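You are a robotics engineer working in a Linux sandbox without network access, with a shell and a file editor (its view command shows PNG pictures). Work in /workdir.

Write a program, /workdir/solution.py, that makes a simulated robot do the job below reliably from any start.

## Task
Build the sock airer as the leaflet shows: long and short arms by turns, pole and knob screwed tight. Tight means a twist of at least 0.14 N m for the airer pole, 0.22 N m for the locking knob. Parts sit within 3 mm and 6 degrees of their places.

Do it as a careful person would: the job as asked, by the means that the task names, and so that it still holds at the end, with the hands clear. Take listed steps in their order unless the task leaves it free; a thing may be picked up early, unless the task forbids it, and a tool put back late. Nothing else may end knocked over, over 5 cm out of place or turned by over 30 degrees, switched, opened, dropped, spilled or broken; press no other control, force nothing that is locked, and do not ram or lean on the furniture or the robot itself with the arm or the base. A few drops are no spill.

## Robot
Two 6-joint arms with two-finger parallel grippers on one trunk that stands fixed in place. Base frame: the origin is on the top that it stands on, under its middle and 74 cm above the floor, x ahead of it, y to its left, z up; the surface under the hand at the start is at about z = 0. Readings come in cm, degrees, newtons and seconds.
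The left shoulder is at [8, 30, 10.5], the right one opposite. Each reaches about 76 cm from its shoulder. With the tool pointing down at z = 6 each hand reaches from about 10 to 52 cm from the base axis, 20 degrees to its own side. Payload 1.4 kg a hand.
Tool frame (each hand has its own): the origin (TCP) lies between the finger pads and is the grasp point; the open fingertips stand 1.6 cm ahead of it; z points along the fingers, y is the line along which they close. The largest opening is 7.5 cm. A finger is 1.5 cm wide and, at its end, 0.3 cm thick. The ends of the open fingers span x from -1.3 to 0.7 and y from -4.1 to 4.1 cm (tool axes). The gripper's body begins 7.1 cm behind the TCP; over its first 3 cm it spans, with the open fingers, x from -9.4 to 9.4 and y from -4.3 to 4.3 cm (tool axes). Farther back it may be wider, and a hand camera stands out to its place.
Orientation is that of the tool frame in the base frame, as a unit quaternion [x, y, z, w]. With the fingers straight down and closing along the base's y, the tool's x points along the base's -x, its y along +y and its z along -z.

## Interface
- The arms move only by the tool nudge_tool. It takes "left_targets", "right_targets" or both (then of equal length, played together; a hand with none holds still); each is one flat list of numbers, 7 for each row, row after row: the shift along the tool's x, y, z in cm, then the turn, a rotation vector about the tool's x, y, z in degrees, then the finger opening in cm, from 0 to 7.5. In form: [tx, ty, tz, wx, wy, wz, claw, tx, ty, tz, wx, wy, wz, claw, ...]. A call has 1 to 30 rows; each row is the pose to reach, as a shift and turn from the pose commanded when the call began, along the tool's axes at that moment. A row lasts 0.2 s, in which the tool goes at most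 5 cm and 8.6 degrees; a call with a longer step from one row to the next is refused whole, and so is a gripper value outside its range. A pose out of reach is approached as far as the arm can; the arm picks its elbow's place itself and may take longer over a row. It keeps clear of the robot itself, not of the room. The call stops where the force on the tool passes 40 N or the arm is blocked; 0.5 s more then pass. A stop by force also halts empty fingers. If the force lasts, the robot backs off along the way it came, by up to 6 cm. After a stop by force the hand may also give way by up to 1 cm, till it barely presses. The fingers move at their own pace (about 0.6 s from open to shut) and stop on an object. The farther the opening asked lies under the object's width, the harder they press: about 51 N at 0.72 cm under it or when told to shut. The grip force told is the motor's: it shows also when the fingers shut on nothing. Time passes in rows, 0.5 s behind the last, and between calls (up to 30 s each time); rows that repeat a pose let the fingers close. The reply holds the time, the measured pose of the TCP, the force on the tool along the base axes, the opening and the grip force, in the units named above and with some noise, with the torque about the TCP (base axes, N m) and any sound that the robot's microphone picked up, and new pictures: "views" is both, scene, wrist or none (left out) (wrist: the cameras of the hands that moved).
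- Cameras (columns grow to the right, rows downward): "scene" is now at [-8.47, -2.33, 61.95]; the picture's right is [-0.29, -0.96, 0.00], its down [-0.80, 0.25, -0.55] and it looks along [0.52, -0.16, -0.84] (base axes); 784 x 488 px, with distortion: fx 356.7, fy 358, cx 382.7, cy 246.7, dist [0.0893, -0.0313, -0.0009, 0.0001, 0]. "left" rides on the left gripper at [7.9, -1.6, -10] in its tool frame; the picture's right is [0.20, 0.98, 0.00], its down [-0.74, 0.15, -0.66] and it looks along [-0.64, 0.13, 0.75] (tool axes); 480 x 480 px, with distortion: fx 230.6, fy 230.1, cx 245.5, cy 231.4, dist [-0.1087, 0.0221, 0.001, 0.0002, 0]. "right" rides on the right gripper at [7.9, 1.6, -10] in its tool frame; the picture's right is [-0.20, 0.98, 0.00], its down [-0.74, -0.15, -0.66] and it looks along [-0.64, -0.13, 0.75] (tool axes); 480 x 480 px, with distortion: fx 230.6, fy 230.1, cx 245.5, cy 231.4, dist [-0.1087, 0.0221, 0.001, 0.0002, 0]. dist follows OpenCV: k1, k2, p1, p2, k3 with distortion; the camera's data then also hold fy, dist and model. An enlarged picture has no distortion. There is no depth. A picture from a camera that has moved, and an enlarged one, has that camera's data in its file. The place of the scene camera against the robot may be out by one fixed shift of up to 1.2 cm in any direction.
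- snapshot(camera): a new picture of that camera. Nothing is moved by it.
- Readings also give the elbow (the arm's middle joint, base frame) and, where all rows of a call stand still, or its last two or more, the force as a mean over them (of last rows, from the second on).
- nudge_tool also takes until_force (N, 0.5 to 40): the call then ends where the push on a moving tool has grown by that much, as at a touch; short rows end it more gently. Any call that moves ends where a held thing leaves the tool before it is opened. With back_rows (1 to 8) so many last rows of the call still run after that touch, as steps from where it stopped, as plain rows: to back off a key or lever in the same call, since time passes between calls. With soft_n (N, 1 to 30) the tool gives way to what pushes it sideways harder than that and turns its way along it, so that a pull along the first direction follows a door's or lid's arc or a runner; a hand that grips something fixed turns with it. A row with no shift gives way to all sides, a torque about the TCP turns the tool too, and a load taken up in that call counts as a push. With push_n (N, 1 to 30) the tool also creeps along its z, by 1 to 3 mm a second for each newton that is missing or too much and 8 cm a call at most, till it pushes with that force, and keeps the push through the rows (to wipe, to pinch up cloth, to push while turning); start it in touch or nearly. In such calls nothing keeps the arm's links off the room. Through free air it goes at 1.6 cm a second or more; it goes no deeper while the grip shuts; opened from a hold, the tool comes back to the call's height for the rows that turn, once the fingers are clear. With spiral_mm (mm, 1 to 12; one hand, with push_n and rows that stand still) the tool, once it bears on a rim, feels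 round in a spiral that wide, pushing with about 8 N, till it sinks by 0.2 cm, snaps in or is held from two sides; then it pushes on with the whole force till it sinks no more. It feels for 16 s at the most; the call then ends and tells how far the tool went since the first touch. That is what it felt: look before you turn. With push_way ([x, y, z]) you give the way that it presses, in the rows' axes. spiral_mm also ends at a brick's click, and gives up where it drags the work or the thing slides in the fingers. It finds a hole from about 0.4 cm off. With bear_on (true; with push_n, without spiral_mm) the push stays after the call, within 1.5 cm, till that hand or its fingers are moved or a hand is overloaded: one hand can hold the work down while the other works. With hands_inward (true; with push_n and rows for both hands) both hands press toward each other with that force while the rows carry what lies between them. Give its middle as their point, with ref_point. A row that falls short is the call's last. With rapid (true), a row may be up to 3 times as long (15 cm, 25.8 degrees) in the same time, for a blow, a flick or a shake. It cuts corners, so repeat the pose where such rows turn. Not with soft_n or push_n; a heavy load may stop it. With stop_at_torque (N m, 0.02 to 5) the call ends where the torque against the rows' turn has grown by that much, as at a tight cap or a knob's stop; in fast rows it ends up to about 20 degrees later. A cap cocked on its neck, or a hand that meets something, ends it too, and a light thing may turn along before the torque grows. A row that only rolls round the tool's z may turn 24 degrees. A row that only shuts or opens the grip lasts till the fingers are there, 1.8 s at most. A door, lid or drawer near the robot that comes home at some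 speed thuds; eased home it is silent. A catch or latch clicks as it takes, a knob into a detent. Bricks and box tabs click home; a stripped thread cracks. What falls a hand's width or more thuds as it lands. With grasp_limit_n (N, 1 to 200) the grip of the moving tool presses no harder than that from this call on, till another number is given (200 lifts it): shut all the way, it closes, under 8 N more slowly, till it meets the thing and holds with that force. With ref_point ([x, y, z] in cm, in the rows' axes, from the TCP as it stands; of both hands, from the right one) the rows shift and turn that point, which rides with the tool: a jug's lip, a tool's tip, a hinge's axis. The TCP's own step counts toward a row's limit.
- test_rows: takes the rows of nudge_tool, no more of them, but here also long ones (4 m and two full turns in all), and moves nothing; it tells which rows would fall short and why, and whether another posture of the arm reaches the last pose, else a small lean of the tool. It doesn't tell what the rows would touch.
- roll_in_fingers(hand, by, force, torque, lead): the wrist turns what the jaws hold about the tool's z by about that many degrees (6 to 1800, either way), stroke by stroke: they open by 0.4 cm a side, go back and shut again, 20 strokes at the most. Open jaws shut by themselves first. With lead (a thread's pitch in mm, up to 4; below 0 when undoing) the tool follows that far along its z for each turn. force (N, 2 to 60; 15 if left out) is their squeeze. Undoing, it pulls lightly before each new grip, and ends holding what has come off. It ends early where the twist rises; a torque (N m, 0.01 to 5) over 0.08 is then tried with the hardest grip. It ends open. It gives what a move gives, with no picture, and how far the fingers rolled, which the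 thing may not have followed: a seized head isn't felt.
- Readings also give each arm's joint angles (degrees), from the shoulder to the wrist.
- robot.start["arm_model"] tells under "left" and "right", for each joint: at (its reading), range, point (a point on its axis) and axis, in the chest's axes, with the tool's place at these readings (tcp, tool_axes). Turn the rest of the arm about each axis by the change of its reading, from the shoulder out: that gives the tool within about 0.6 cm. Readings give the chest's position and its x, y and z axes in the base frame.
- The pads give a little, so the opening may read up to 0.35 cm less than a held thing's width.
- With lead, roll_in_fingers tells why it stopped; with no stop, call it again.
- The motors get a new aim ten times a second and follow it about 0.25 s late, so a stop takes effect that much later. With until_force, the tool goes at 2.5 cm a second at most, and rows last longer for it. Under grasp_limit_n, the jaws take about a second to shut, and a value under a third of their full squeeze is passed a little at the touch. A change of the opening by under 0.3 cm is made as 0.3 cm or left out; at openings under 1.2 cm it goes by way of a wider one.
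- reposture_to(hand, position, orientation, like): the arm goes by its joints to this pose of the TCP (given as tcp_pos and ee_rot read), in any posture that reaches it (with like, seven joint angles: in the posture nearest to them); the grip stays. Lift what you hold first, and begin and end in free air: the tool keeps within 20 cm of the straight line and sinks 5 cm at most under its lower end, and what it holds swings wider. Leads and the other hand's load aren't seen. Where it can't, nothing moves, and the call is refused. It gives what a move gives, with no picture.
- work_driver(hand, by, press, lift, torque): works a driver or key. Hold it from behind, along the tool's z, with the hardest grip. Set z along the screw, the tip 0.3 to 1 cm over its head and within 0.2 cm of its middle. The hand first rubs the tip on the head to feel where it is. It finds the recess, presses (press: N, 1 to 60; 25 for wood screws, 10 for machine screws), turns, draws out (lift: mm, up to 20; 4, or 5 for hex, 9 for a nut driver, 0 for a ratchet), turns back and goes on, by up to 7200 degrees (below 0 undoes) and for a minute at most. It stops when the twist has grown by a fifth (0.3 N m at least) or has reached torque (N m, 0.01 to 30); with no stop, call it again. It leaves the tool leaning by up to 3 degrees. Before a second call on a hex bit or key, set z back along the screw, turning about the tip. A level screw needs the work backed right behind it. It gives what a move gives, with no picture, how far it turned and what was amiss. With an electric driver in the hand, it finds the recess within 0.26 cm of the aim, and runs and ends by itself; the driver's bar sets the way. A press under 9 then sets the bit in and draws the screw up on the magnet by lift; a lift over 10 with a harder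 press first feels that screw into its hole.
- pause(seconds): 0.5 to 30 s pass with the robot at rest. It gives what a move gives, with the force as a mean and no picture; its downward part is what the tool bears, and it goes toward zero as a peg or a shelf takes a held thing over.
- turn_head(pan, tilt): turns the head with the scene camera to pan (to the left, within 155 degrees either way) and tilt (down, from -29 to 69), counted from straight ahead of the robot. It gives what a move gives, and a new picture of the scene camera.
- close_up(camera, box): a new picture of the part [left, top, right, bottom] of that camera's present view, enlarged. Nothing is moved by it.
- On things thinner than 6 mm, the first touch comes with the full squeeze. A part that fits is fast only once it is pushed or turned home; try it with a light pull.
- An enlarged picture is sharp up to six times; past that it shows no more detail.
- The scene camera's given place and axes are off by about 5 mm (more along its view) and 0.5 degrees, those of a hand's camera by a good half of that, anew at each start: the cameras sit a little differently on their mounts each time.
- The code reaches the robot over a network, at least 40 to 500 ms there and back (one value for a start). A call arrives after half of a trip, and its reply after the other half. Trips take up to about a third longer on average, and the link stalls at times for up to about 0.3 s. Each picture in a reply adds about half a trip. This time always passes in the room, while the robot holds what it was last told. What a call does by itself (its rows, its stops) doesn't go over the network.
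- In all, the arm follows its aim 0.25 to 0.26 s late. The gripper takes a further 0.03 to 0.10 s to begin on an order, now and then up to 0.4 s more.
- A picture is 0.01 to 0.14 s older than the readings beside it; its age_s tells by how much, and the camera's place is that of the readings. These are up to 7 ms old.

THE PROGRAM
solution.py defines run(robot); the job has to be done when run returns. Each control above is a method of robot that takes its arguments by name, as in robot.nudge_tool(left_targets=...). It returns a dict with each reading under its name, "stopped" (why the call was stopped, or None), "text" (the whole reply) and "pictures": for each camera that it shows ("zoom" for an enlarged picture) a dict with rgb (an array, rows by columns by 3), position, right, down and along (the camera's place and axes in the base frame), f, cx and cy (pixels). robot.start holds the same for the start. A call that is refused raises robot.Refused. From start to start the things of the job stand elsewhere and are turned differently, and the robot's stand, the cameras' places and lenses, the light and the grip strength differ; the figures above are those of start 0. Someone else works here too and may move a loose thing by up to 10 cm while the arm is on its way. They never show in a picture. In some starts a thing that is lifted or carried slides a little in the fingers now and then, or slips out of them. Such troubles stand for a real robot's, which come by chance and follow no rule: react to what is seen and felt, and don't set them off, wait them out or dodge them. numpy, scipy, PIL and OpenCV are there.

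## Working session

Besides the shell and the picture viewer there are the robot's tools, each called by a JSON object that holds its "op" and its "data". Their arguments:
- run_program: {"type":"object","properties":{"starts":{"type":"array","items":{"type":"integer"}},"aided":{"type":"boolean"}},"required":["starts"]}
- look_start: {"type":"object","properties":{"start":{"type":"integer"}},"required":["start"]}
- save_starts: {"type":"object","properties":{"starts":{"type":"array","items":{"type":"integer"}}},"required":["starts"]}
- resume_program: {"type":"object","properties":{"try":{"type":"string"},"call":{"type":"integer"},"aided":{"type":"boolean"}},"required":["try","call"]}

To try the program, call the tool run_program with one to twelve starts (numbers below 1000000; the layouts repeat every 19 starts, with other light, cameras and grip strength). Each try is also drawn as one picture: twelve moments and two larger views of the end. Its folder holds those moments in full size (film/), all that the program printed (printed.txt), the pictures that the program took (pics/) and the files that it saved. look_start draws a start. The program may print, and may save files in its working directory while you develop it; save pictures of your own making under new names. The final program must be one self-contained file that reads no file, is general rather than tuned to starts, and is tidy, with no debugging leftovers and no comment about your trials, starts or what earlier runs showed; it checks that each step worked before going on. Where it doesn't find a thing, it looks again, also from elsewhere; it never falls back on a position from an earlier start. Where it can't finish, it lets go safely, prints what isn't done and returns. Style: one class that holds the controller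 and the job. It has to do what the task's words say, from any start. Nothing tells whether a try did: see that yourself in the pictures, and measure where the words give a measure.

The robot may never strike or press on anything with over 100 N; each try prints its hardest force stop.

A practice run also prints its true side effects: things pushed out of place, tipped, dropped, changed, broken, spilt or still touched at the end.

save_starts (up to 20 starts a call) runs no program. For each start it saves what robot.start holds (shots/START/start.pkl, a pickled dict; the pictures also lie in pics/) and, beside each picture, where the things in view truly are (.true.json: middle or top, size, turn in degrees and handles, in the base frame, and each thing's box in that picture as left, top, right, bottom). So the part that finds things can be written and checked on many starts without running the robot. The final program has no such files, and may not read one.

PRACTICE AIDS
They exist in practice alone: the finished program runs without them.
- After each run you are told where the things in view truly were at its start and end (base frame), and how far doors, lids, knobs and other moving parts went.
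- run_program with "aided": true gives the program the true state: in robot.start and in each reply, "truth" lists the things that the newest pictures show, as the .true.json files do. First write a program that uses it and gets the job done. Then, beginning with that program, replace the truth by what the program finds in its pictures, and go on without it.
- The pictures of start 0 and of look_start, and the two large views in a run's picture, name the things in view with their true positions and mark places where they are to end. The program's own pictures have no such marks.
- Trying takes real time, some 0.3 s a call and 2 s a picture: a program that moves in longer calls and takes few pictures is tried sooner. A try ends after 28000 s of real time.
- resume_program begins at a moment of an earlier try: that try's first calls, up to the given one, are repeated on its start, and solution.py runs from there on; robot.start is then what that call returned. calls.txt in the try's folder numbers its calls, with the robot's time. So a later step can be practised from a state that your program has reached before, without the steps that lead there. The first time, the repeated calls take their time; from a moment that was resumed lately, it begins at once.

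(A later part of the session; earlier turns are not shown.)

{"op": "run_program", "data": {"starts": [219,220,221,222,223,224,225,226,227,228,229,230]}}

```text
start 219: the program ran to its end; ended at 1022 s after 625 calls; force stops 0; side effects: none; picture: runs/052_start219/film.png
truly, at the start (base frame, cm): airer hub middle [50.8, 15.0, 1.6], turned -21.0 degrees; long airer arm middle [29.4, 17.6, 3.0], turned 0.0 degrees; long airer arm middle [29.4, 13.2, 3.0], turned 0.0 degrees; long airer arm middle [29.4, 8.8, 3.0], turned 0.0 degrees; long airer arm middle [29.4, 4.4, 3.0], turned 0.0 degrees; short airer arm middle [27.6, -40.4, 3.0], turned 0.0 degrees; short airer arm middle [27.6, -44.8, 3.0], turned 0.0 degrees; short airer arm middle [27.6, -49.2, 3.0], turned 0.0 degrees; short airer arm middle [27.6, -53.6, 3.0], turned 0.0 degrees; hub cover middle [36.9, -1.3, 0.7], turned 10.0 degrees; airer pole middle [47.5, -55.5, 10.4], turned -90.0 degrees; locking knob middle [50.5, -44.1, 2.6], turned 47.0 degrees; airer foot middle [33.0, -18.0, 2.3], turned -90.0 degrees
truly, at the end (base frame, cm): airer hub middle [33.0, -18.0, 18.0], turned 25.0 degrees; long airer arm middle [36.1, -10.2, 18.6], turned 68.0 degrees; long airer arm middle [40.8, -21.1, 18.6], turned -22.0 degrees; long airer arm middle [29.9, -25.8, 18.6], turned -112.0 degrees; long airer arm middle [25.2, -14.9, 18.6], turned 158.0 degrees; short airer arm middle [30.4, -11.9, 18.6], turned 113.0 degrees; short airer arm middle [26.9, -20.6, 18.6], turned -157.0 degrees; short airer arm middle [35.6, -24.1, 18.6], turned -67.0 degrees; short airer arm middle [39.1, -15.4, 18.6], turned 23.0 degrees; hub cover middle [33.0, -18.0, 20.4], turned 13.0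 degrees; airer pole middle [33.0, -18.0, 12.8], turned 13.0 degrees; locking knob middle [33.0, -18.0, 22.6], turned 59.0 degrees
The pole took a twist of 0.33 N m.
The pole is fitted.
The hub is fitted.
The long 3 is fitted.
The long 1 is fitted.
The long 2 is fitted.
The long 4 is fitted.
The short 2 is fitted.
The short 3 is fitted.
The short 1 is fitted.
The short 4 is fitted.
The cover is fitted.
The knob took a twist of 0.42 N m.
The knob is fitted.
The airer is built.

start 220: the program ran to its end; ended at 979 s after 632 calls; force stops 0; side effects: none; picture: runs/052_start220/film.png
truly, at the start (base frame, cm): airer hub middle [54.6, 17.5, 1.6], turned -70.0 degrees; long airer arm middle [29.4, 17.6, 3.0], turned 0.0 degrees; long airer arm middle [29.4, 13.2, 3.0], turned 0.0 degrees; long airer arm middle [29.4, 8.8, 3.0], turned 0.0 degrees; long airer arm middle [29.4, 4.4, 3.0], turned 0.0 degrees; short airer arm middle [27.6, -40.4, 3.0], turned 0.0 degrees; short airer arm middle [27.6, -44.8, 3.0], turned 0.0 degrees; short airer arm middle [27.6, -49.2, 3.0], turned 0.0 degrees; short airer arm middle [27.6, -53.6, 3.0], turned 0.0 degrees; hub cover middle [43.3, 1.8, 0.7], turned 48.0 degrees; airer pole middle [47.5, -55.5, 10.4], turned -90.0 degrees; locking knob middle [45.4, -42.3, 2.6], turned 139.0 degrees; airer foot middle [33.0, -18.0, 2.3], turned -90.0 degrees
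truly, at the end (base frame, cm): airer hub middle [32.9, -18.0, 18.0], turned -19.0 degrees; long airer arm middle [35.9, -10.2, 18.6], turned 69.0 degrees; long airer arm middle [40.8, -21.0, 18.6], turned -21.0 degrees; long airer arm middle [29.9, -25.9, 18.6], turned -111.0 degrees; long airer arm middle [25.1, -15.0, 18.6], turned 159.0 degrees; short airer arm middle [30.2, -12.0, 18.6], turned 114.0 degrees; short airer arm middle [26.9, -20.7, 18.6], turned -156.0 degrees; short airer arm middle [35.6, -24.1, 18.6], turned -66.0 degrees; short airer arm middle [39.0, -15.3, 18.6], turned 24.0 degrees; hub cover middle [33.0, -18.0, 20.4], turned 64.0 degrees; airer pole middle [33.0, -18.0, 12.8], turned 12.0 degrees; locking knob middle [33.0, -18.0, 22.6], turned 160.0 degrees
The pole took a twist of 0.32 N m.
The pole is fitted.
The hub is fitted.
The long 4 is fitted.
The long 3 is fitted.
The long 2 is fitted.
The long 1 is fitted.
The short 1 is fitted.
The short 2 is fitted.
The short 4 is fitted.
The short 3 is fitted.
The cover is fitted.
The knob took a twist of 0.39 N m.
The knob is fitted.
The airer is built.

start 221: the program ran to its end; ended at 995 s after 633 calls; force stops 0; side effects: none; picture: runs/052_start221/film.png
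truly, at the start (base frame, cm): airer hub middle [45.9, 9.9, 1.6], turned 0.0 degrees; long airer arm middle [24.4, 12.6, 3.0], turned 0.0 degrees; long airer arm middle [24.4, 8.2, 3.0], turned 0.0 degrees; long airer arm middle [24.4, 3.8, 3.0], turned 0.0 degrees; long airer arm middle [24.4, -0.6, 3.0], turned 0.0 degrees; short airer arm middle [22.6, -45.4, 3.0], turned 0.0 degrees; short airer arm middle [22.6, -49.8, 3.0], turned 0.0 degrees; short airer arm middle [22.6, -54.2, 3.0], turned 0.0 degrees; short airer arm middle [22.6, -58.6, 3.0], turned 0.0 degrees; hub cover middle [32.1, 18.4, 0.7], turned 169.0 degrees; airer pole middle [42.5, -60.5, 10.4], turned -90.0 degrees; locking knob middle [33.6, -39.7, 1.6], turned -121.0 degrees; leaflet middle [53.6, -20.2, 13.3], turned -98.0 degrees; airer foot middle [28.0, -23.0, 2.3], turned -90.0 degrees
truly, at the end (base frame, cm): airer hub middle [27.9, -23.0, 18.0], turned 62.0 degrees; long airer arm middle [32.1, -15.7, 18.6], turned 60.0 degrees; long airer arm middle [35.2, -27.2, 18.6], turned -31.0 degrees; long airer arm middle [23.8, -30.3, 18.6], turned -120.0 degrees; long airer arm middle [20.7, -18.8, 18.6], turned 150.0 degrees; short airer arm middle [26.2, -16.6, 18.6], turned 105.0 degrees; short airer arm middle [21.5, -24.8, 18.6], turned -165.0 degrees; short airer arm middle [29.7, -29.4, 18.6], turned -75.0 degrees; short airer arm middle [34.3, -21.3, 18.6], turned 15.0 degrees; hub cover middle [27.9, -23.0, 20.4], turned 131.0 degrees; airer pole middle [28.0, -23.0, 12.8], turned -3.0 degrees; locking knob middle [28.0, -23.0, 22.6], turned -172.0 degrees
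The pole took a twist of 0.28 N m.
The pole is fitted.
The hub is fitted.
The long 3 is fitted.
The long 2 is fitted.
The long 1 is fitted.
The long 4 is fitted.
The short 1 is fitted.
The short 2 is fitted.
The short 3 is fitted.
The short 4 is fitted.
Setback: the left arm was stopped in row 7 (left hand): the held thing left the tool; the commanded pose is now the measured one.
The cover is fitted.
The knob took a twist of 0.44 N m.
The knob is fitted.
The airer is built.

start 222: the program ran to its end; ended at 1348 s after 689 calls; force stops 0; side effects: none; picture: runs/052_start222/film.png
truly, at the start (base frame, cm): airer hub middle [23.0, 27.2, 1.6], turned 173.0 degrees; long airer arm middle [29.4, 17.6, 3.0], turned 0.0 degrees; long airer arm middle [29.4, 13.2, 3.0], turned 0.0 degrees; long airer arm middle [29.4, 8.8, 3.0], turned 0.0 degrees; long airer arm middle [29.4, 4.4, 3.0], turned 0.0 degrees; short airer arm middle [27.6, -40.4, 3.0], turned 0.0 degrees; short airer arm middle [27.6, -44.8, 3.0], turned 0.0 degrees; short airer arm middle [27.6, -49.2, 3.0], turned 0.0 degrees; short airer arm middle [27.6, -53.6, 3.0], turned 0.0 degrees; hub cover middle [41.8, -3.2, 0.7], turned -14.0 degrees; airer pole middle [47.5, -55.5, 10.4], turned -90.0 degrees; locking knob middle [34.0, -43.5, 1.5], turned 55.0 degrees; airer foot middle [33.0, -18.0, 2.3], turned -90.0 degrees
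truly, at the end (base frame, cm): airer hub middle [32.9, -18.0, 18.0], turned -157.0 degrees; long airer arm middle [36.2, -10.3, 18.6], turned 66.0 degrees; long airer arm middle [40.6, -21.4, 18.6], turned -24.0 degrees; long airer arm middle [29.6, -25.7, 18.6], turned -114.0 degrees; long airer arm middle [25.2, -14.7, 18.6], turned 156.0 degrees; short airer arm middle [30.5, -11.8, 18.6], turned 111.0 degrees; short airer arm middle [26.7, -20.5, 18.6], turned -159.0 degrees; short airer arm middle [35.3, -24.2, 18.6], turned -69.0 degrees; short airer arm middle [39.1, -15.6, 18.6], turned 21.0 degrees; hub cover middle [32.9, -18.0, 20.4], turned -31.0 degrees; airer pole middle [32.9, -18.0, 12.8], turned -5.0 degrees; locking knob middle [32.9, -18.0, 22.6], turned 25.0 degrees
The pole took a twist of 0.28 N m.
The pole is fitted.
The hub is fitted.
The long 4 is fitted.
The long 3 is fitted.
The long 1 is fitted.
The long 2 is fitted.
The short 1 is fitted.
The short 4 is fitted.
The short 3 is fitted.
The short 2 is fitted.
The cover is fitted.
The knob took a twist of 0.45 N m.
The knob is fitted.
The airer is built.

start 223: the program ran to its end; ended at 1300 s after 663 calls; force stops 0; side effects: none; picture: runs/052_start223/film.png
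truly, at the start (base frame, cm): airer hub middle [42.4, 6.5, 1.6], turned -67.0 degrees; long airer arm middle [29.4, 17.6, 3.0], turned 0.0 degrees; long airer arm middle [29.4, 13.2, 3.0], turned 0.0 degrees; long airer arm middle [29.4, 8.8, 3.0], turned 0.0 degrees; long airer arm middle [29.4, 4.4, 3.0], turned 0.0 degrees; short airer arm middle [27.6, -40.4, 3.0], turned 0.0 degrees; short airer arm middle [27.6, -44.8, 3.0], turned 0.0 degrees; short airer arm middle [27.6, -49.2, 3.0], turned 0.0 degrees; short airer arm middle [27.6, -53.6, 3.0], turned 0.0 degrees; hub cover middle [35.0, 27.2, 0.7], turned -168.0 degrees; airer pole middle [47.5, -55.5, 10.4], turned -90.0 degrees; locking knob middle [39.0, -34.8, 1.6], turned -172.0 degrees; airer foot middle [33.0, -18.0, 2.3], turned -90.0 degrees
truly, at the end (base frame, cm): airer hub middle [32.5, -17.8, 18.0], turned 25.0 degrees; long airer arm middle [35.6, -10.0, 18.6], turned 68.0 degrees; long airer arm middle [40.4, -20.9, 18.6], turned -22.0 degrees; long airer arm middle [29.5, -25.6, 18.6], turned -111.0 degrees; long airer arm middle [24.7, -14.8, 18.6], turned 158.0 degrees; short airer arm middle [29.9, -11.7, 18.6], turned 113.0 degrees; short airer arm middle [26.5, -20.5, 18.6], turned -157.0 degrees; short airer arm middle [35.2, -23.9, 18.6], turned -67.0 degrees; short airer arm middle [38.6, -15.2, 18.6], turned 23.0 degrees; hub cover middle [32.5, -17.8, 20.4], turned 43.0 degrees; airer pole middle [32.5, -17.8, 12.8], turned 6.0 degrees; locking knob middle [32.5, -17.8, 22.6], turned 141.0 degrees
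The pole took a twist of 0.32 N m.
The pole is fitted.
The hub is fitted.
The long 4 is fitted.
The long 3 is fitted.
The long 1 is fitted.
The long 2 is fitted.
The short 1 is fitted.
The short 2 is fitted.
The short 4 is fitted.
The short 3 is fitted.
Setback: the left hand missed the cover.
The cover is fitted.
The knob took a twist of 0.43 N m.
The knob is fitted.
The airer is built.

start 224: the program ran to its end; ended at 915 s after 608 calls; force stops 0; side effects: none; picture: runs/052_start224/film.png
truly, at the start (base frame, cm): airer hub middle [32.6, 19.8, 1.6], turned -153.0 degrees; long airer arm middle [24.4, 12.6, 3.0], turned 0.0 degrees; long airer arm middle [24.4, 8.2, 3.0], turned 0.0 degrees; long airer arm middle [24.4, 3.8, 3.0], turned 0.0 degrees; long airer arm middle [24.4, -0.6, 3.0], turned 0.0 degrees; short airer arm middle [22.6, -45.4, 3.0], turned 0.0 degrees; short airer arm middle [22.6, -49.8, 3.0], turned 0.0 degrees; short airer arm middle [22.6, -54.2, 3.0], turned 0.0 degrees; short airer arm middle [22.6, -58.6, 3.0], turned 0.0 degrees; hub cover middle [33.5, -9.0, 0.7], turned -15.0 degrees; airer pole middle [42.5, -60.5, 10.4], turned -90.0 degrees; locking knob middle [35.4, -39.0, 1.6], turned 8.0 degrees; airer foot middle [28.0, -23.0, 2.3], turned -90.0 degrees; leaflet middle [58.2, -17.0, 13.3], turned -88.0 degrees
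truly, at the end (base frame, cm): airer hub middle [28.0, -23.0, 18.0], turned -116.0 degrees; long airer arm middle [31.9, -15.6, 18.6], turned 62.0 degrees; long airer arm middle [35.5, -26.9, 18.6], turned -28.0 degrees; long airer arm middle [24.1, -30.4, 18.6], turned -118.0 degrees; long airer arm middle [20.6, -19.1, 18.6], turned 152.0 degrees; short airer arm middle [26.0, -16.7, 18.6], turned 107.0 degrees; short airer arm middle [21.7, -25.0, 18.6], turned -163.0 degrees; short airer arm middle [30.0, -29.3, 18.6], turned -72.0 degrees; short airer arm middle [34.3, -21.0, 18.6], turned 17.0 degrees; hub cover middle [28.0, -23.0, 20.4], turned 8.0 degrees; airer pole middle [28.0, -23.0, 12.8], turned 20.0 degrees; locking knob middle [28.0, -23.0, 22.6], turned -56.0 degrees
The pole took a twist of 0.28 N m.
The pole is fitted.
The hub is fitted.
The long 4 is fitted.
The long 2 is fitted.
The long 3 is fitted.
The long 1 is fitted.
The short 1 is fitted.
The short 2 is fitted.
The short 4 is fitted.
The short 3 is fitted.
The cover is fitted.
The knob took a twist of 0.43 N m.
The knob is fitted.
The airer is built.

start 225: the program ran to its end; ended at 1129 s after 619 calls; force stops 0; side effects: none; picture: runs/052_start225/film.png
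truly, at the start (base frame, cm): airer hub middle [42.6, 14.6, 1.6], turned 119.0 degrees; long airer arm middle [29.4, 7.6, 3.0], turned 0.0 degrees; long airer arm middle [29.4, 3.2, 3.0], turned 0.0 degrees; long airer arm middle [29.4, -1.2, 3.0], turned 0.0 degrees; long airer arm middle [29.4, -5.6, 3.0], turned 0.0 degrees; short airer arm middle [27.6, -50.4, 3.0], turned 0.0 degrees; short airer arm middle [27.6, -54.8, 3.0], turned 0.0 degrees; short airer arm middle [27.6, -59.2, 3.0], turned 0.0 degrees; short airer arm middle [27.6, -63.6, 3.0], turned 0.0 degrees; hub cover middle [42.6, -13.9, 0.7], turned 1.0 degrees; airer pole middle [47.5, -65.5, 10.4], turned -90.0 degrees; locking knob middle [38.8, -40.6, 1.6], turned 152.0 degrees; airer foot middle [33.0, -28.0, 2.3], turned -90.0 degrees; leaflet middle [63.3, -29.0, 13.3], turned -91.0 degrees
truly, at the end (base frame, cm): airer hub middle [32.9, -28.0, 18.0], turned -174.0 degrees; long airer arm middle [38.4, -21.6, 18.6], turned 49.0 degrees; long airer arm middle [39.3, -33.5, 18.6], turned -41.0 degrees; long airer arm middle [27.5, -34.3, 18.6], turned -131.0 degrees; long airer arm middle [26.6, -22.5, 18.6], turned 139.0 degrees; short airer arm middle [32.4, -21.4, 18.6], turned 94.0 degrees; short airer arm middle [26.3, -28.5, 18.6], turned -176.0 degrees; short airer arm middle [33.4, -34.6, 18.6], turned -86.0 degrees; short airer arm middle [39.6, -27.5, 18.6], turned 4.0 degrees; hub cover middle [33.0, -28.0, 20.4], turned 44.0 degrees; airer pole middle [33.0, -28.0, 12.8], turned 7.0 degrees; locking knob middle [33.0, -28.0, 22.6], turned 68.0 degrees
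The pole took a twist of 0.36 N m.
The pole is fitted.
The hub is fitted.
The long 4 is fitted.
The long 3 is fitted.
The long 2 is fitted.
The long 1 is fitted.
The short 1 is fitted.
The short 2 is fitted.
The short 3 is fitted.
The short 4 is fitted.
The cover is fitted.
The knob took a twist of 0.45 N m.
The knob is fitted.
The airer is built.

start 226: the program ran to its end; ended at 958 s after 629 calls; force stops 0; side effects: none; picture: runs/052_start226/film.png
truly, at the start (base frame, cm): airer hub middle [42.5, 2.9, 1.6], turned 158.0 degrees; long airer arm middle [29.4, 7.6, 3.0], turned 0.0 degrees; long airer arm middle [29.4, 3.2, 3.0], turned 0.0 degrees; long airer arm middle [29.4, -1.2, 3.0], turned 0.0 degrees; long airer arm middle [29.4, -5.6, 3.0], turned 0.0 degrees; short airer arm middle [27.6, -50.4, 3.0], turned 0.0 degrees; short airer arm middle [27.6, -54.8, 3.0], turned 0.0 degrees; short airer arm middle [27.6, -59.2, 3.0], turned 0.0 degrees; short airer arm middle [27.6, -63.6, 3.0], turned 0.0 degrees; hub cover middle [15.9, -11.3, 0.7], turned -68.0 degrees; airer pole middle [47.5, -65.5, 10.4], turned -90.0 degrees; locking knob middle [49.1, -48.7, 2.6], turned -5.0 degrees; airer foot middle [33.0, -28.0, 2.3], turned -90.0 degrees; leaflet middle [63.6, -20.9, 13.3], turned -90.0 degrees
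truly, at the end (base frame, cm): airer hub middle [32.7, -27.8, 18.0], turned -128.0 degrees; long airer arm middle [38.0, -21.3, 18.6], turned 50.0 degrees; long airer arm middle [39.1, -33.2, 18.6], turned -40.0 degrees; long airer arm middle [27.3, -34.2, 18.6], turned -130.0 degrees; long airer arm middle [26.2, -22.4, 18.6], turned 140.0 degrees; short airer arm middle [32.1, -21.2, 18.6], turned 95.0 degrees; short airer arm middle [26.1, -28.4, 18.6], turned -175.0 degrees; short airer arm middle [33.3, -34.4, 18.6], turned -85.0 degrees; short airer arm middle [39.3, -27.2, 18.6], turned 5.0 degrees; hub cover middle [32.7, -27.8, 20.4], turned -100.0 degrees; airer pole middle [32.7, -27.8, 12.8], turned -8.0 degrees; locking knob middle [32.7, -27.8, 22.6], turned -6.0 degrees
The pole took a twist of 0.35 N m.
The pole is fitted.
The hub is fitted.
The long 4 is fitted.
The long 1 is fitted.
The long 3 is fitted.
The long 2 is fitted.
The short 1 is fitted.
The short 2 is fitted.
The short 3 is fitted.
The short 4 is fitted.
The cover is fitted.
The knob took a twist of 0.45 N m.
The knob is fitted.
The airer is built.

start 227: the program ran to its end; ended at 1081 s after 661 calls; force stops 0; side effects: none; picture: runs/052_start227/film.png
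truly, at the start (base frame, cm): airer hub middle [60.2, 15.3, 1.6], turned 158.0 degrees; long airer arm middle [29.4, 17.6, 3.0], turned 0.0 degrees; long airer arm middle [29.4, 13.2, 3.0], turned 0.0 degrees; long airer arm middle [29.4, 8.8, 3.0], turned 0.0 degrees; long airer arm middle [29.4, 4.4, 3.0], turned 0.0 degrees; short airer arm middle [27.6, -40.4, 3.0], turned 0.0 degrees; short airer arm middle [27.6, -44.8, 3.0], turned 0.0 degrees; short airer arm middle [27.6, -49.2, 3.0], turned 0.0 degrees; short airer arm middle [27.6, -53.6, 3.0], turned 0.0 degrees; hub cover middle [44.1, 9.4, 0.7], turned -135.0 degrees; airer pole middle [47.5, -55.5, 10.4], turned -90.0 degrees; locking knob middle [49.9, -30.8, 1.6], turned 153.0 degrees; airer foot middle [33.0, -18.0, 2.3], turned -90.0 degrees
truly, at the end (base frame, cm): airer hub middle [33.0, -18.0, 18.0], turned -111.0 degrees; long airer arm middle [36.3, -10.3, 18.6], turned 67.0 degrees; long airer arm middle [40.7, -21.3, 18.6], turned -23.0 degrees; long airer arm middle [29.7, -25.8, 18.6], turned -113.0 degrees; long airer arm middle [25.3, -14.8, 18.6], turned 157.0 degrees; short airer arm middle [30.5, -11.9, 18.6], turned 112.0 degrees; short airer arm middle [26.9, -20.5, 18.6], turned -158.0 degrees; short airer arm middle [35.5, -24.2, 18.6], turned -68.0 degrees; short airer arm middle [39.2, -15.5, 18.6], turned 22.0 degrees; hub cover middle [33.0, -18.0, 20.4], turned -180.0 degrees; airer pole middle [33.0, -18.0, 12.8], turned -4.0 degrees; locking knob middle [33.0, -18.0, 22.6], turned 175.0 degrees
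The pole took a twist of 0.28 N m.
The pole is fitted.
The hub is fitted.
The long 1 is fitted.
The long 3 is fitted.
The long 2 is fitted.
The long 4 is fitted.
The short 1 is fitted.
The short 2 is fitted.
The short 3 is fitted.
The short 4 is fitted.
The cover is fitted.
The knob took a twist of 0.41 N m.
The knob is fitted.
The airer is built.

start 228: the program ran to its end; ended at 1327 s after 729 calls; force stops 0; side effects: none; picture: runs/052_start228/film.png
truly, at the start (base frame, cm): airer hub middle [59.9, 8.7, 1.6], turned 8.0 degrees; long airer arm middle [29.4, 17.6, 3.0], turned 0.0 degrees; long airer arm middle [29.4, 13.2, 3.0], turned 0.0 degrees; long airer arm middle [29.4, 8.8, 3.0], turned 0.0 degrees; long airer arm middle [29.4, 4.4, 3.0], turned 0.0 degrees; short airer arm middle [27.6, -40.4, 3.0], turned 0.0 degrees; short airer arm middle [27.6, -44.8, 3.0], turned 0.0 degrees; short airer arm middle [27.6, -49.2, 3.0], turned 0.0 degrees; short airer arm middle [27.6, -53.6, 3.0], turned 0.0 degrees; hub cover middle [42.6, -1.2, 0.7], turned -16.0 degrees; airer pole middle [47.5, -55.5, 10.4], turned -90.0 degrees; locking knob middle [38.8, -34.1, 1.6], turned -72.0 degrees; airer foot middle [33.0, -18.0, 2.3], turned -90.0 degrees
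truly, at the end (base frame, cm): airer hub middle [32.9, -18.0, 18.0], turned 114.0 degrees; long airer arm middle [36.1, -10.2, 18.6], turned 68.0 degrees; long airer arm middle [40.7, -21.2, 18.6], turned -23.0 degrees; long airer arm middle [29.6, -25.6, 18.6], turned -114.0 degrees; long airer arm middle [25.2, -14.7, 18.6], turned 157.0 degrees; short airer arm middle [30.4, -11.8, 18.6], turned 112.0 degrees; short airer arm middle [26.8, -20.4, 18.6], turned -159.0 degrees; short airer arm middle [35.4, -24.1, 18.6], turned -69.0 degrees; short airer arm middle [39.1, -15.4, 18.6], turned 23.0 degrees; hub cover middle [33.0, -18.0, 20.4], turned -107.0 degrees; airer pole middle [33.0, -18.0, 12.8], turned 23.0 degrees; locking knob middle [33.0, -18.0, 22.6], turned -122.0 degrees
Setback: the right arm was stopped in row 7 (right hand): the held thing left the tool; the commanded pose is now the measured one.
The pole took a twist of 0.31 N m.
The pole is fitted.
The hub is fitted.
The long 4 is fitted.
The long 3 is fitted.
The long 1 is fitted.
The long 2 is fitted.
The short 1 is fitted.
The short 2 is fitted.
The short 3 is fitted.
The short 4 is fitted.
The cover is fitted.
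The knob took a twist of 0.44 N m.
The knob is fitted.
The airer is built.

start 229: the program ran to its end; ended at 1085 s after 651 calls; force stops 0; side effects: none; picture: runs/052_start229/film.png
truly, at the start (base frame, cm): airer hub middle [32.0, 27.7, 1.6], turned 15.0 degrees; long airer arm middle [29.4, 17.6, 3.0], turned 0.0 degrees; long airer arm middle [29.4, 13.2, 3.0], turned 0.0 degrees; long airer arm middle [29.4, 8.8, 3.0], turned 0.0 degrees; long airer arm middle [29.4, 4.4, 3.0], turned 0.0 degrees; short airer arm middle [27.6, -40.4, 3.0], turned 0.0 degrees; short airer arm middle [27.6, -44.8, 3.0], turned 0.0 degrees; short airer arm middle [27.6, -49.2, 3.0], turned 0.0 degrees; short airer arm middle [27.6, -53.6, 3.0], turned 0.0 degrees; hub cover middle [53.0, 1.6, 0.7], turned 59.0 degrees; airer pole middle [47.5, -55.5, 10.4], turned -90.0 degrees; locking knob middle [43.0, -31.9, 1.6], turned 154.0 degrees; airer foot middle [33.0, -18.0, 2.3], turned -90.0 degrees; leaflet middle [63.4, -27.7, 13.3], turned -85.0 degrees
truly, at the end (base frame, cm): airer hub middle [32.7, -18.0, 18.0], turned -21.0 degrees; long airer arm middle [36.0, -10.2, 18.6], turned 67.0 degrees; long airer arm middle [40.5, -21.2, 18.6], turned -23.0 degrees; long airer arm middle [29.6, -25.8, 18.6], turned -112.0 degrees; long airer arm middle [25.0, -14.9, 18.6], turned 158.0 degrees; short airer arm middle [30.2, -11.8, 18.6], turned 112.0 degrees; short airer arm middle [26.6, -20.6, 18.6], turned -157.0 degrees; short airer arm middle [35.3, -24.1, 18.6], turned -68.0 degrees; short airer arm middle [38.9, -15.4, 18.6], turned 22.0 degrees; hub cover middle [32.8, -18.0, 20.4], turned 34.0 degrees; airer pole middle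 [32.8, -18.0, 12.8], turned 11.0 degrees; locking knob middle [32.8, -18.0, 22.6], turned 88.0 degrees
The pole took a twist of 0.31 N m.
The pole is fitted.
The hub is fitted.
The long 4 is fitted.
The long 3 is fitted.
The long 2 is fitted.
The long 1 is fitted.
The short 1 is fitted.
The short 2 is fitted.
The short 3 is fitted.
The short 4 is fitted.
The cover is fitted.
The knob took a twist of 0.44 N m.
The knob is fitted.
The airer is built.

start 230: the program ran to its end; ended at 976 s after 636 calls; force stops 0; side effects: none; picture: runs/052_start230/film.png
truly, at the start (base frame, cm): airer hub middle [44.3, 13.8, 1.6], turned -62.0 degrees; long airer arm middle [29.4, 17.6, 3.0], turned 0.0 degrees; long airer arm middle [29.4, 13.2, 3.0], turned 0.0 degrees; long airer arm middle [29.4, 8.8, 3.0], turned 0.0 degrees; long airer arm middle [29.4, 4.4, 3.0], turned 0.0 degrees; short airer arm middle [27.6, -40.4, 3.0], turned 0.0 degrees; short airer arm middle [27.6, -44.8, 3.0], turned 0.0 degrees; short airer arm middle [27.6, -49.2, 3.0], turned 0.0 degrees; short airer arm middle [27.6, -53.6, 3.0], turned 0.0 degrees; hub cover middle [39.7, 27.4, 0.7], turned -124.0 degrees; airer pole middle [47.5, -55.5, 10.4], turned -90.0 degrees; locking knob middle [50.9, -43.9, 2.6], turned 172.0 degrees; airer foot middle [33.0, -18.0, 2.3], turned -90.0 degrees
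truly, at the end (base frame, cm): airer hub middle [32.7, -18.1, 18.0], turned -20.0 degrees; long airer arm middle [35.8, -10.3, 18.6], turned 69.0 degrees; long airer arm middle [40.5, -21.2, 18.6], turned -22.0 degrees; long airer arm middle [29.6, -25.9, 18.6], turned -112.0 degrees; long airer arm middle [24.9, -15.1, 18.6], turned 158.0 degrees; short airer arm middle [30.1, -12.0, 18.6], turned 113.0 degrees; short airer arm middle [26.6, -20.8, 18.6], turned -157.0 degrees; short airer arm middle [35.3, -24.2, 18.6], turned -67.0 degrees; short airer arm middle [38.8, -15.5, 18.6], turned 23.0 degrees; hub cover middle [32.7, -18.1, 20.4], turned 39.0 degrees; airer pole middle [32.7, -18.1, 12.8], turned -2.0 degrees; locking knob middle [32.7, -18.1, 22.6], turned -170.0 degrees
The pole took a twist of 0.33 N m.
The pole is fitted.
The hub is fitted.
The long 4 is fitted.
The long 1 is fitted.
The long 3 is fitted.
The long 2 is fitted.
The short 2 is fitted.
The short 1 is fitted.
The short 3 is fitted.
The short 4 is fitted.
The cover is fitted.
The knob took a twist of 0.42 N m.
The knob is fitted.
The airer is built.
```

View /workdir/runs/052_start223/film.png

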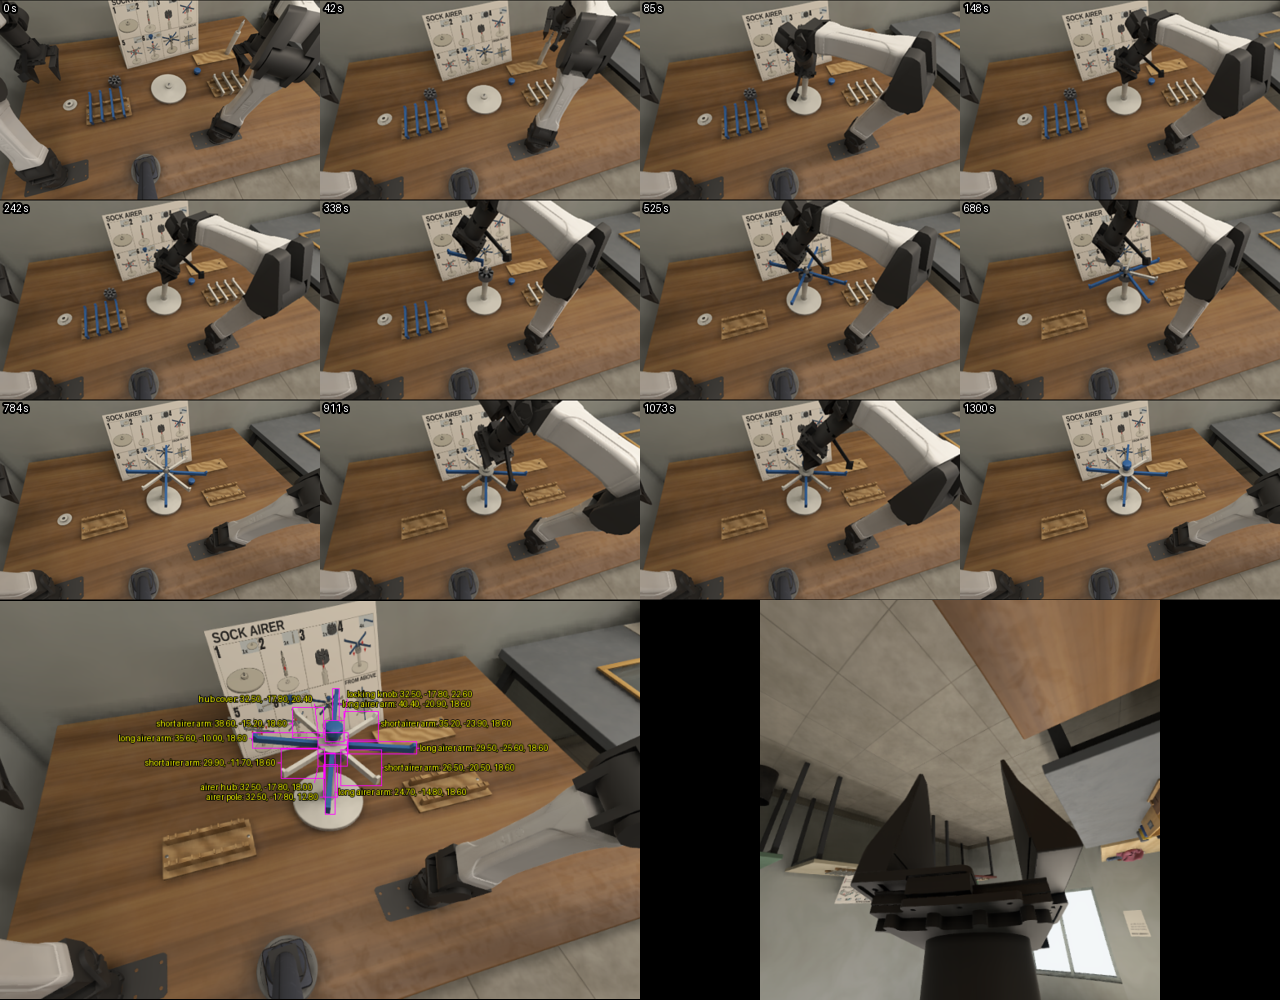

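View /workdir/runs/052_start228/film.png

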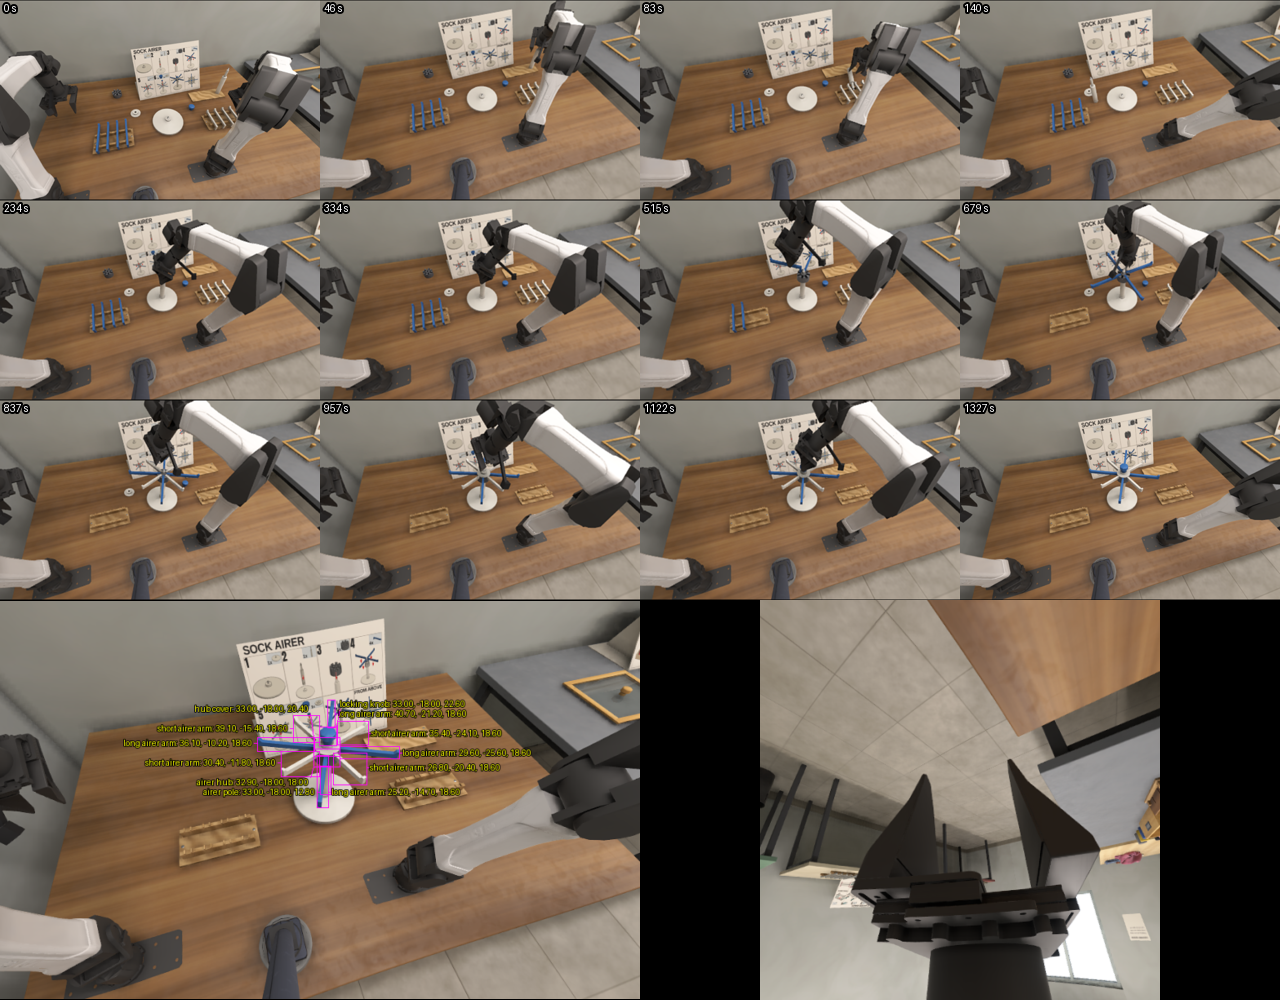

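```bash
cd /workdir; cmp solution.py dev/final.py && echo same; grep -nE "open\(|pickle|truth|import |sleep|start [0-9]|TODO|debug|trial" solution.py; sed -n 1,130p solution.py
```

```text
same
7:from contextlib import suppress
8:from copy import copy
9:from itertools import islice, product, takewhile
10:from types import SimpleNamespace
12:import cv2
13:import numpy as np
14:from numpy.linalg import inv, norm
15:from scipy.spatial import ConvexHull, cKDTree
16:from scipy.spatial.distance import cdist
17:from scipy.spatial.transform import Rotation
531:    def pixels(trials):
532:        steps = trials @ root.T
539:    trials = 1.3 * rng.normal(size=(1500, 6))
541:        at = np.round(pixels(trials)).astype(int)
544:        merit = ((at == clipped).all(2) / (1 + (gap / blur) ** 2)).mean(1) - 0.003 * (trials ** 2).sum(1)
545:        best = trials[np.argsort(-merit)[:60]]
550:        trials = np.vstack([best, np.repeat(best, 12, 0) + rng.normal(size=(720, 6)) @ jitter.T])
1245:            trials = [self.weigh(name, guess, camera, zoom, picture, own) for guess in guesses[:24] if zoom]
1246:            evidence, belief, share = max(trials, key=lambda trial: trial[0], default=(0, None, 0))
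"""Builds the sock airer: pole, hub, four long arms, four short arms, cover and knob.

The parts are found by fitting models of their edges to enlarged pictures. One Kalman filter
holds the poses of all parts and the errors of the arms and cameras, so every look also
calibrates the robot. Lengths are in cm; angles are in degrees unless they are rotation vectors.
"""
from contextlib import suppress
from copy import copy
from itertools import islice, product, takewhile
from types import SimpleNamespace

import cv2
import numpy as np
from numpy.linalg import inv, norm
from scipy.spatial import ConvexHull, cKDTree
from scipy.spatial.distance import cdist
from scipy.spatial.transform import Rotation

HANDS = ("left", "right")
OTHER = {"left": "right", "right": "left"}
JOINTS = [0, 1, 3, 4, 5, 6]
AHEAD = [0.0, 25.0, 73.0, 82.0, 90.0, 0.0]
UP = np.array([0.0, 0.0, 1.0])
OPEN = 7.5
CORE = 48
# The shares of its edges at which a part counts as seen, and as seen beyond doubt.
SEEN, SURE = 0.62, 0.85

# The bench (x and y) within its walls, and spheres (x, y, z, radius) round the head's post.
BENCH = np.array([[-12.0, -92.0], [70.0, 46.0]])
POST = np.vstack([[0, 0, 0, 6], np.linspace([0, 0, 4, 4], [-16, 0, 56, 4], 12), [-12, 0, 62, 9]])
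# Half the size of the plate under each arm, and how far the robot keeps its hands from it.
PLATE, PLATE_GAP = np.array([3.6, 10.0, 2.0]), 3.9
# Where the hands wait, and where they go to look for something: position and heading.
PARKS = {"left": ((33, 37, 19), 10), "right": ((-10, -66, 17), -114)}
OUTLOOKS = [("right", (36, -52, 14), 35), ("left", (42, 14, 13), -60),
            ("right", (14, -58, 14), -20), ("left", (22, 10, 13), -50)]
# How many of an arm's spheres, the last ones, stand for its links, and how many of those for its lower end.
LINKS, STUMP = 20, 12

# Heights on the parts, from each part's underside.
FOOT_BOSS, FOOT_TOP = 3.4, 4.56
POLE_SHOULDER, POLE_NECK, POLE_TOP = 13.0, 17.64, 18.84
HUB_SILL, HUB_TOP = 2.15, 3.14
COVER_FLANGE, COVER_TOP = 0.31, 1.22
KNOB_TOP = 3.1
# An arm's origin is the top of its root end; x runs along it.
ARM_BAR, ARM_TAB, ARM_WIDTH = 1.185, 3.08, 0.862
ARM_LENGTH = {"long": 14.185, "short": 10.75}
ARM_ROOT = 1.26
RACK_TOP = 4.2


def handling(point, depth, width, gape, tilts, base, seat, rim, clear, aside, tip=(0, 0, 0)):
    """The pads take a part round point, depth ahead of the TCP, opened to gape and at one of the tilts.
    It sits on its base at the height seat. Its tip meets the rim of its place this far over the seat,
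    and is brought there at the height clear, the hand turned by aside from its line of reach."""
    return SimpleNamespace(**locals())


ARM = handling((4.8, 0, -0.6), 0.6, 0.88, 2.6, (30, 35), "hub", HUB_SILL + ARM_BAR, 2.885, 4.5, 32,
               tip=(0.39, 0, -ARM_TAB))
HANDLING = {
    "pole": handling((0, 0, 12.0), 0.0, 2.5, 6.5, (35,), "foot", FOOT_BOSS, 1.16, 3.5, 50),
    "hub": handling((0, 0, 1.7), 0.7, 5.75, OPEN, (35, 30, 40), "pole", POLE_SHOULDER, 4.64, 7.0, -13),
    "long": ARM,
    "short": ARM,
    "cover": handling((0, 0, 1.38), 0.9, 3.0, 4.5, (35, 30, 40), "pole", 16.45, 1.19, 3.6, -13),
    "knob": handling((0, 0, 2.25), 0.9, 3.35, 6.0, (40, 36), "pole", 17.68, 1.16, 2.4, 40),
}
# Other ways to hold the round parts: height of the pads, depth, width, least and greatest tilt from above.
SPARE_HOLDS = {
    "pole": [(height, 0.9, 2.5, 50, 130) for height in (1.5, 5.0, 8.5, 12.0)],
    "hub": [(1.6, 0.7, 5.75, 0, 180)],
    "cover": [(1.38, 0.9, 3.0, 0, 40), (0.15, 1.0, 5.78, 140, 180)],
    "knob": [(2.25, 0.9, 3.35, 0, 130), (0.3, 1.1, 2.18, 130, 150), (0.55, 1.1, 2.18, 160, 180)],
}
# What it costs to set a part down and take it anew, to hand it over, and to have no plan for a better hold.
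RETAKE, HANDOVER, NO_PLAN = 3, 5, 12
# Pitch in cm, and the twist in N m that counts as tight.
THREADS = {"pole": (0.125, 0.14), "knob": (0.1, 0.22)}
ARMS = [f"{kind} {k}" for kind in ("long", "short") for k in range(1, 5)]
ORDER = ["pole", "hub", *ARMS, "cover", "knob"]


# ---------------------------------------------------------------- poses

def unit(v):
    return v / norm(v, axis=-1, keepdims=True)


def rot(vector):
    return cv2.Rodrigues(np.asarray(vector, float))[0]


def pose(rotation=None, position=(0, 0, 0)):
    m = np.eye(4)
    if rotation is not None:
        m[:3, :3] = rotation
    m[:3, 3] = position
    return m


def shift(x=0.0, y=0.0, z=0.0):
    return pose(None, (x, y, z))


def turn(axis, degrees):
    return pose(rot(np.eye(3)["xyz".index(axis)] * np.radians(degrees)))


def from_step(step):
    """Pose from a rotation vector and a shift."""
    return pose(rot(step[:3]), step[3:])


def to_step(m):
    return np.r_[Rotation.from_matrix(m[:3, :3]).as_rotvec(), m[:3, 3]]


def apply(m, points):
    return np.asarray(points, float) @ m[:3, :3].T + m[:3, 3]


def adjoint(m):
    r = m[:3, :3]
    return np.block([[r, 0 * r], [np.cross(m[:3, 3], r.T).T, r]])


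def heading(m):
```

```bash
cd /workdir/runs; for s in 221 223; do echo == $s; ls 052_start$s | head; grep -n "left" 052_start$s/calls.txt | cut -c1-170 | tail -48; done
```

```text
== 221
calls.txt
film
film.png
pics
printed.txt
solution.py
== 223
calls.txt
film
film.png
pics
printed.txt
solution.py
```

```bash
cd /workdir; cat mont.py | head -30; ls runs/052_start223/pics | wc -l; ls runs/052_start223/pics | tail -60 | grep png | tr '\n' ' '; cat dev/dbg.py | head -90
```

```text
import sys,cv2,numpy as np
# usage: mont.py out cols scale files...
out,cols,sc=sys.argv[1],int(sys.argv[2]),float(sys.argv[3])
ims=[]
for f in sys.argv[4:]:
    im=cv2.imread(f)
    im=cv2.resize(im,None,fx=sc,fy=sc,interpolation=cv2.INTER_AREA if sc<1 else cv2.INTER_CUBIC)
    cv2.putText(im,f.split('/')[-1][:-4],(4,14),0,0.5,(0,255,255),1)
    ims.append(im)
h=max(i.shape[0] for i in ims);w=max(i.shape[1] for i in ims)
rows=(len(ims)+cols-1)//cols
M=np.zeros((rows*h,cols*w,3),np.uint8)
for k,i in enumerate(ims): M[k//cols*h:k//cols*h+i.shape[0],k%cols*w:k%cols*w+i.shape[1]]=i
cv2.imwrite(out,M)
448
517_zoom.png 519_zoom.png 525_zoom.png 527_zoom.png 528_zoom.png 529_zoom.png 530_zoom.png 532_zoom.png 533_zoom.png 539_zoom.png 540_zoom.png 542_zoom.png 543_zoom.png 547_zoom.png 548_zoom.png 551_zoom.png 553_zoom.png 557_zoom.png 559_zoom.png 560_zoom.png 562_zoom.png 563_zoom.png 569_zoom.png 570_zoom.png 573_zoom.png 616_zoom.png 659_zoom.png 689_zoom.png 714_zoom.png 715_zoom.png import os,json,pickle,traceback,sys
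from airer import *
import rec
from rec import Rec
np.set_printoptions(linewidth=200,suppress=True)
class Dev(SockAirer):
    out='ov'; logf=None
    def log(s,*a):
        if s.robot.robot is None: print(*a); return
        if Dev.logf is None: Dev.logf=open('dev.txt','w')
        print(*a,file=Dev.logf,flush=True)
    def note(s,camera,picture,shares,surprise):
        n=s.robot.n
        if getattr(s,'quiet',0): return
        s.log(f'[{n}] fit {camera} x{picture["f"]/s.lenses[camera]["f"]:.1f}',' '.join(f'{k.replace(" ","")}:{v:.2f}' for k,v in shares.items() if v or k==next(iter(shares))),f'sur {surprise:.1f}')
        if s.robot.robot is not None and n<=s.robot.upto: return
        im=picture['rgb'][:,:,::-1].copy()
        for k,name in enumerate(shares):
            pts,_=s.edges_of(name,camera,picture)
            for a in project(picture,apply(s.relation(name,camera+' camera')[0],pts)): cv2.circle(im,(int(a[0]*16),int(a[1]*16)),10,[(0,0,255),(0,255,0),(0,255,255)][min(k,2)],-1,cv2.LINE_AA,4)
        os.makedirs(s.out,exist_ok=True); f=f'{s.out}/{n:04d}.jpg'
        if getattr(s,'lastn',None)==n: s.k+=1; f=f'{s.out}/{n:04d}_{s.k}.jpg'
        else: s.k=0
        s.lastn=n; cv2.imwrite(f,im)
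    def note_state(s,tag,name,rel):
        seat=s.seats.get(name) if rel else None
        h=rel if rel in HANDS else s.parts[name].parent if s.parts[name].parent in HANDS else 'right'; r=s.now
        m,g=s.relation(name,rel); sd=np.sqrt(np.diag(g@s.cov@g.T))
        if rel in HANDS:
            hold=s.arms[rel].hold; d=to_step(inv(hold.pose)@inv(m)); txt=f'{rel} dev {d[3:].round(2)} {np.degrees(d[:3]).round(1)}'
        elif seat is not None: txt=f'off {s.offset(name).round(2)} {np.degrees(to_step(inv(seat)@m)[:3]).round(1)}'
        else: txt=f'at {m[:3,3].round(2)}'
        s.log(f'[{s.robot.n}] {tag} {name} {txt} sd {sd[3:].max():.2f} F{r[h+"_contact_force"]} Tz {r[h+"_wrist_torque"][2]} o{r[h+"_opening"]} g{r[h+"_grip_force"]}',r['stopped'] or '',*[l for l in r['text'].split('\n') if 'sound' in l or 'hear' in l])
    def show(s,name,rel=None):
        m,g=s.relation(name,rel); st=to_step(m); sd=np.sqrt(np.diag(g@s.cov@g.T))
        s.log(f'   {name}@{rel}',st[3:].round(2),np.degrees(st[:3]).round(1),'sd',sd[3:].round(3),np.degrees(sd[:3]).round(2))
    def truth(s,*names):
        for t in s.robot.snapshot(camera='scene').get('truth') or []:
            if any(n in t['name'] for n in names): s.log('   TRUE',t['name'],t['centre'],t['yaw'],t['tilt'],t['foot_top_z'])
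    def checkpoint(s,tag):
        s.log(f'== checkpoint {tag} call {s.robot.n} t={s.now["time_s"]}')
        if s.robot.robot is None: return
        d={k:v for k,v in s.__dict__.items() if k not in('robot','shapes','holds','stances')}; d=dict(d,parts={n:SimpleNamespace(**{k:v for k,v in vars(p).items() if k!='shape'}) for n,p in s.parts.items()})
        pickle.dump((s.robot.n,d),open(f'ck_{tag.replace(" ","")}.pkl','wb'))
    @classmethod
    def restore(c,robot,run,tag,upto=0,replay=None):
        n,d=pickle.load(open(rec.folder(run)+f'/ck_{tag.replace(" ","")}.pkl','rb'))
        s=c.__new__(c); s.__dict__.update(d); s.shapes=make_shapes(); s.holds={k:make_holds(k) for k in HANDLING}
        if not hasattr(s,'done'):
            s.done={n for n in s.parts if s.parts[n].parent not in (None,*HANDS)}
            for a in s.arms.values(): a.hold=None
        s.__dict__.setdefault('refuted',[])
        for hand,arm in s.arms.items():
            arm.__dict__.setdefault('barred',[])
            arm.unfolded = s.unfold(hand, arm.tool); arm.senses = np.sign(wrap(s.unfold(hand, s.forward(hand, arm.zero + 5)[0]) - arm.unfolded))
        for k,p in s.parts.items(): p.shape=s.shapes[kind_of(k)]
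        if not hasattr(s,'first_cov'): s.first_cov=SockAirer(SimpleNamespace(start=rec.fill(rec.load(run)[0]))).first_cov
        s.stances=s.sample_stances()
        s.robot=Rec(robot,(replay or run) if upto else None,upto,n); return s
    def mount(s,name):
        s.checkpoint(name); s.cur=name; return super().mount(name)
    def pick(s,hand,name,hold):
        s.fresh=s.parts[name].parent is None
        s.log(f'-- pick {name} {hand} from {s.parts[name].parent}',s.desc(name),'hold',hold.pose[:3,3].round(1),f'tilt {180-lean(hold.pose):.0f}','proper'*hold.proper,'askew'*(not np.allclose(hold.pose,hold.approach))); return super().pick(hand,name,hold)
    def desc(s,name):
        m=s.where(name); return f'mid {apply(m,s.parts[name].shape.middle).round(1)} lean {lean(m):.0f} low {lowest(s.parts[name].shape,m):.1f} x {m[:3,0].round(2)}'
    def identify(s,name,fallen,camera,picture):
        ok=super().identify(name,fallen,camera,picture)
        if fallen: s.log(f'-- identify {name} {camera}:',s.desc(name) if ok else None)
        return ok
    def weigh(s,name,guess,camera,picture,*a):
        s.quiet=True; r=super().weigh(name,guess,camera,picture,*a); s.quiet=False
        if r[0]>getattr(s,'bestev',{}).get(s.robot.n,0):
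            s.bestev={s.robot.n:r[0]}; b=s.belief(); s.believe(tuple(copy(x) for x in r[1])); s.note(camera,picture,{name:r[0]},guess.rest); s.believe(b)
        return r
    def tint(s,name,*a):
        t=super().tint(name,*a)
        if not getattr(s,'quiet',0): s.log(f'   tint {name} {t:.2f}')
        return t
    def turn_over(s,name,camera,picture,share):
        s.quiet=True; r=super().turn_over(name,camera,picture,share); s.quiet=False
        s.note(camera,picture,{name:r},0); s.log(f'-- turn_over {name} {camera} {share:.2f} -> {r:.2f}',s.desc(name)); return r
    def make_room(s,name,ease):
        r=super().make_room(name,ease)
        if ease<0.2: s.log('-- make_room',name,f'{ease:.2f}',r)
        return r
    def stand(s,hand,name):
        r=super().stand(hand,name); s.log('-- stand',hand,name,r); return r
    def put_away(s,hand):
        s.log('-- put_away',hand,s.held(hand)); return super().put_away(hand)
```

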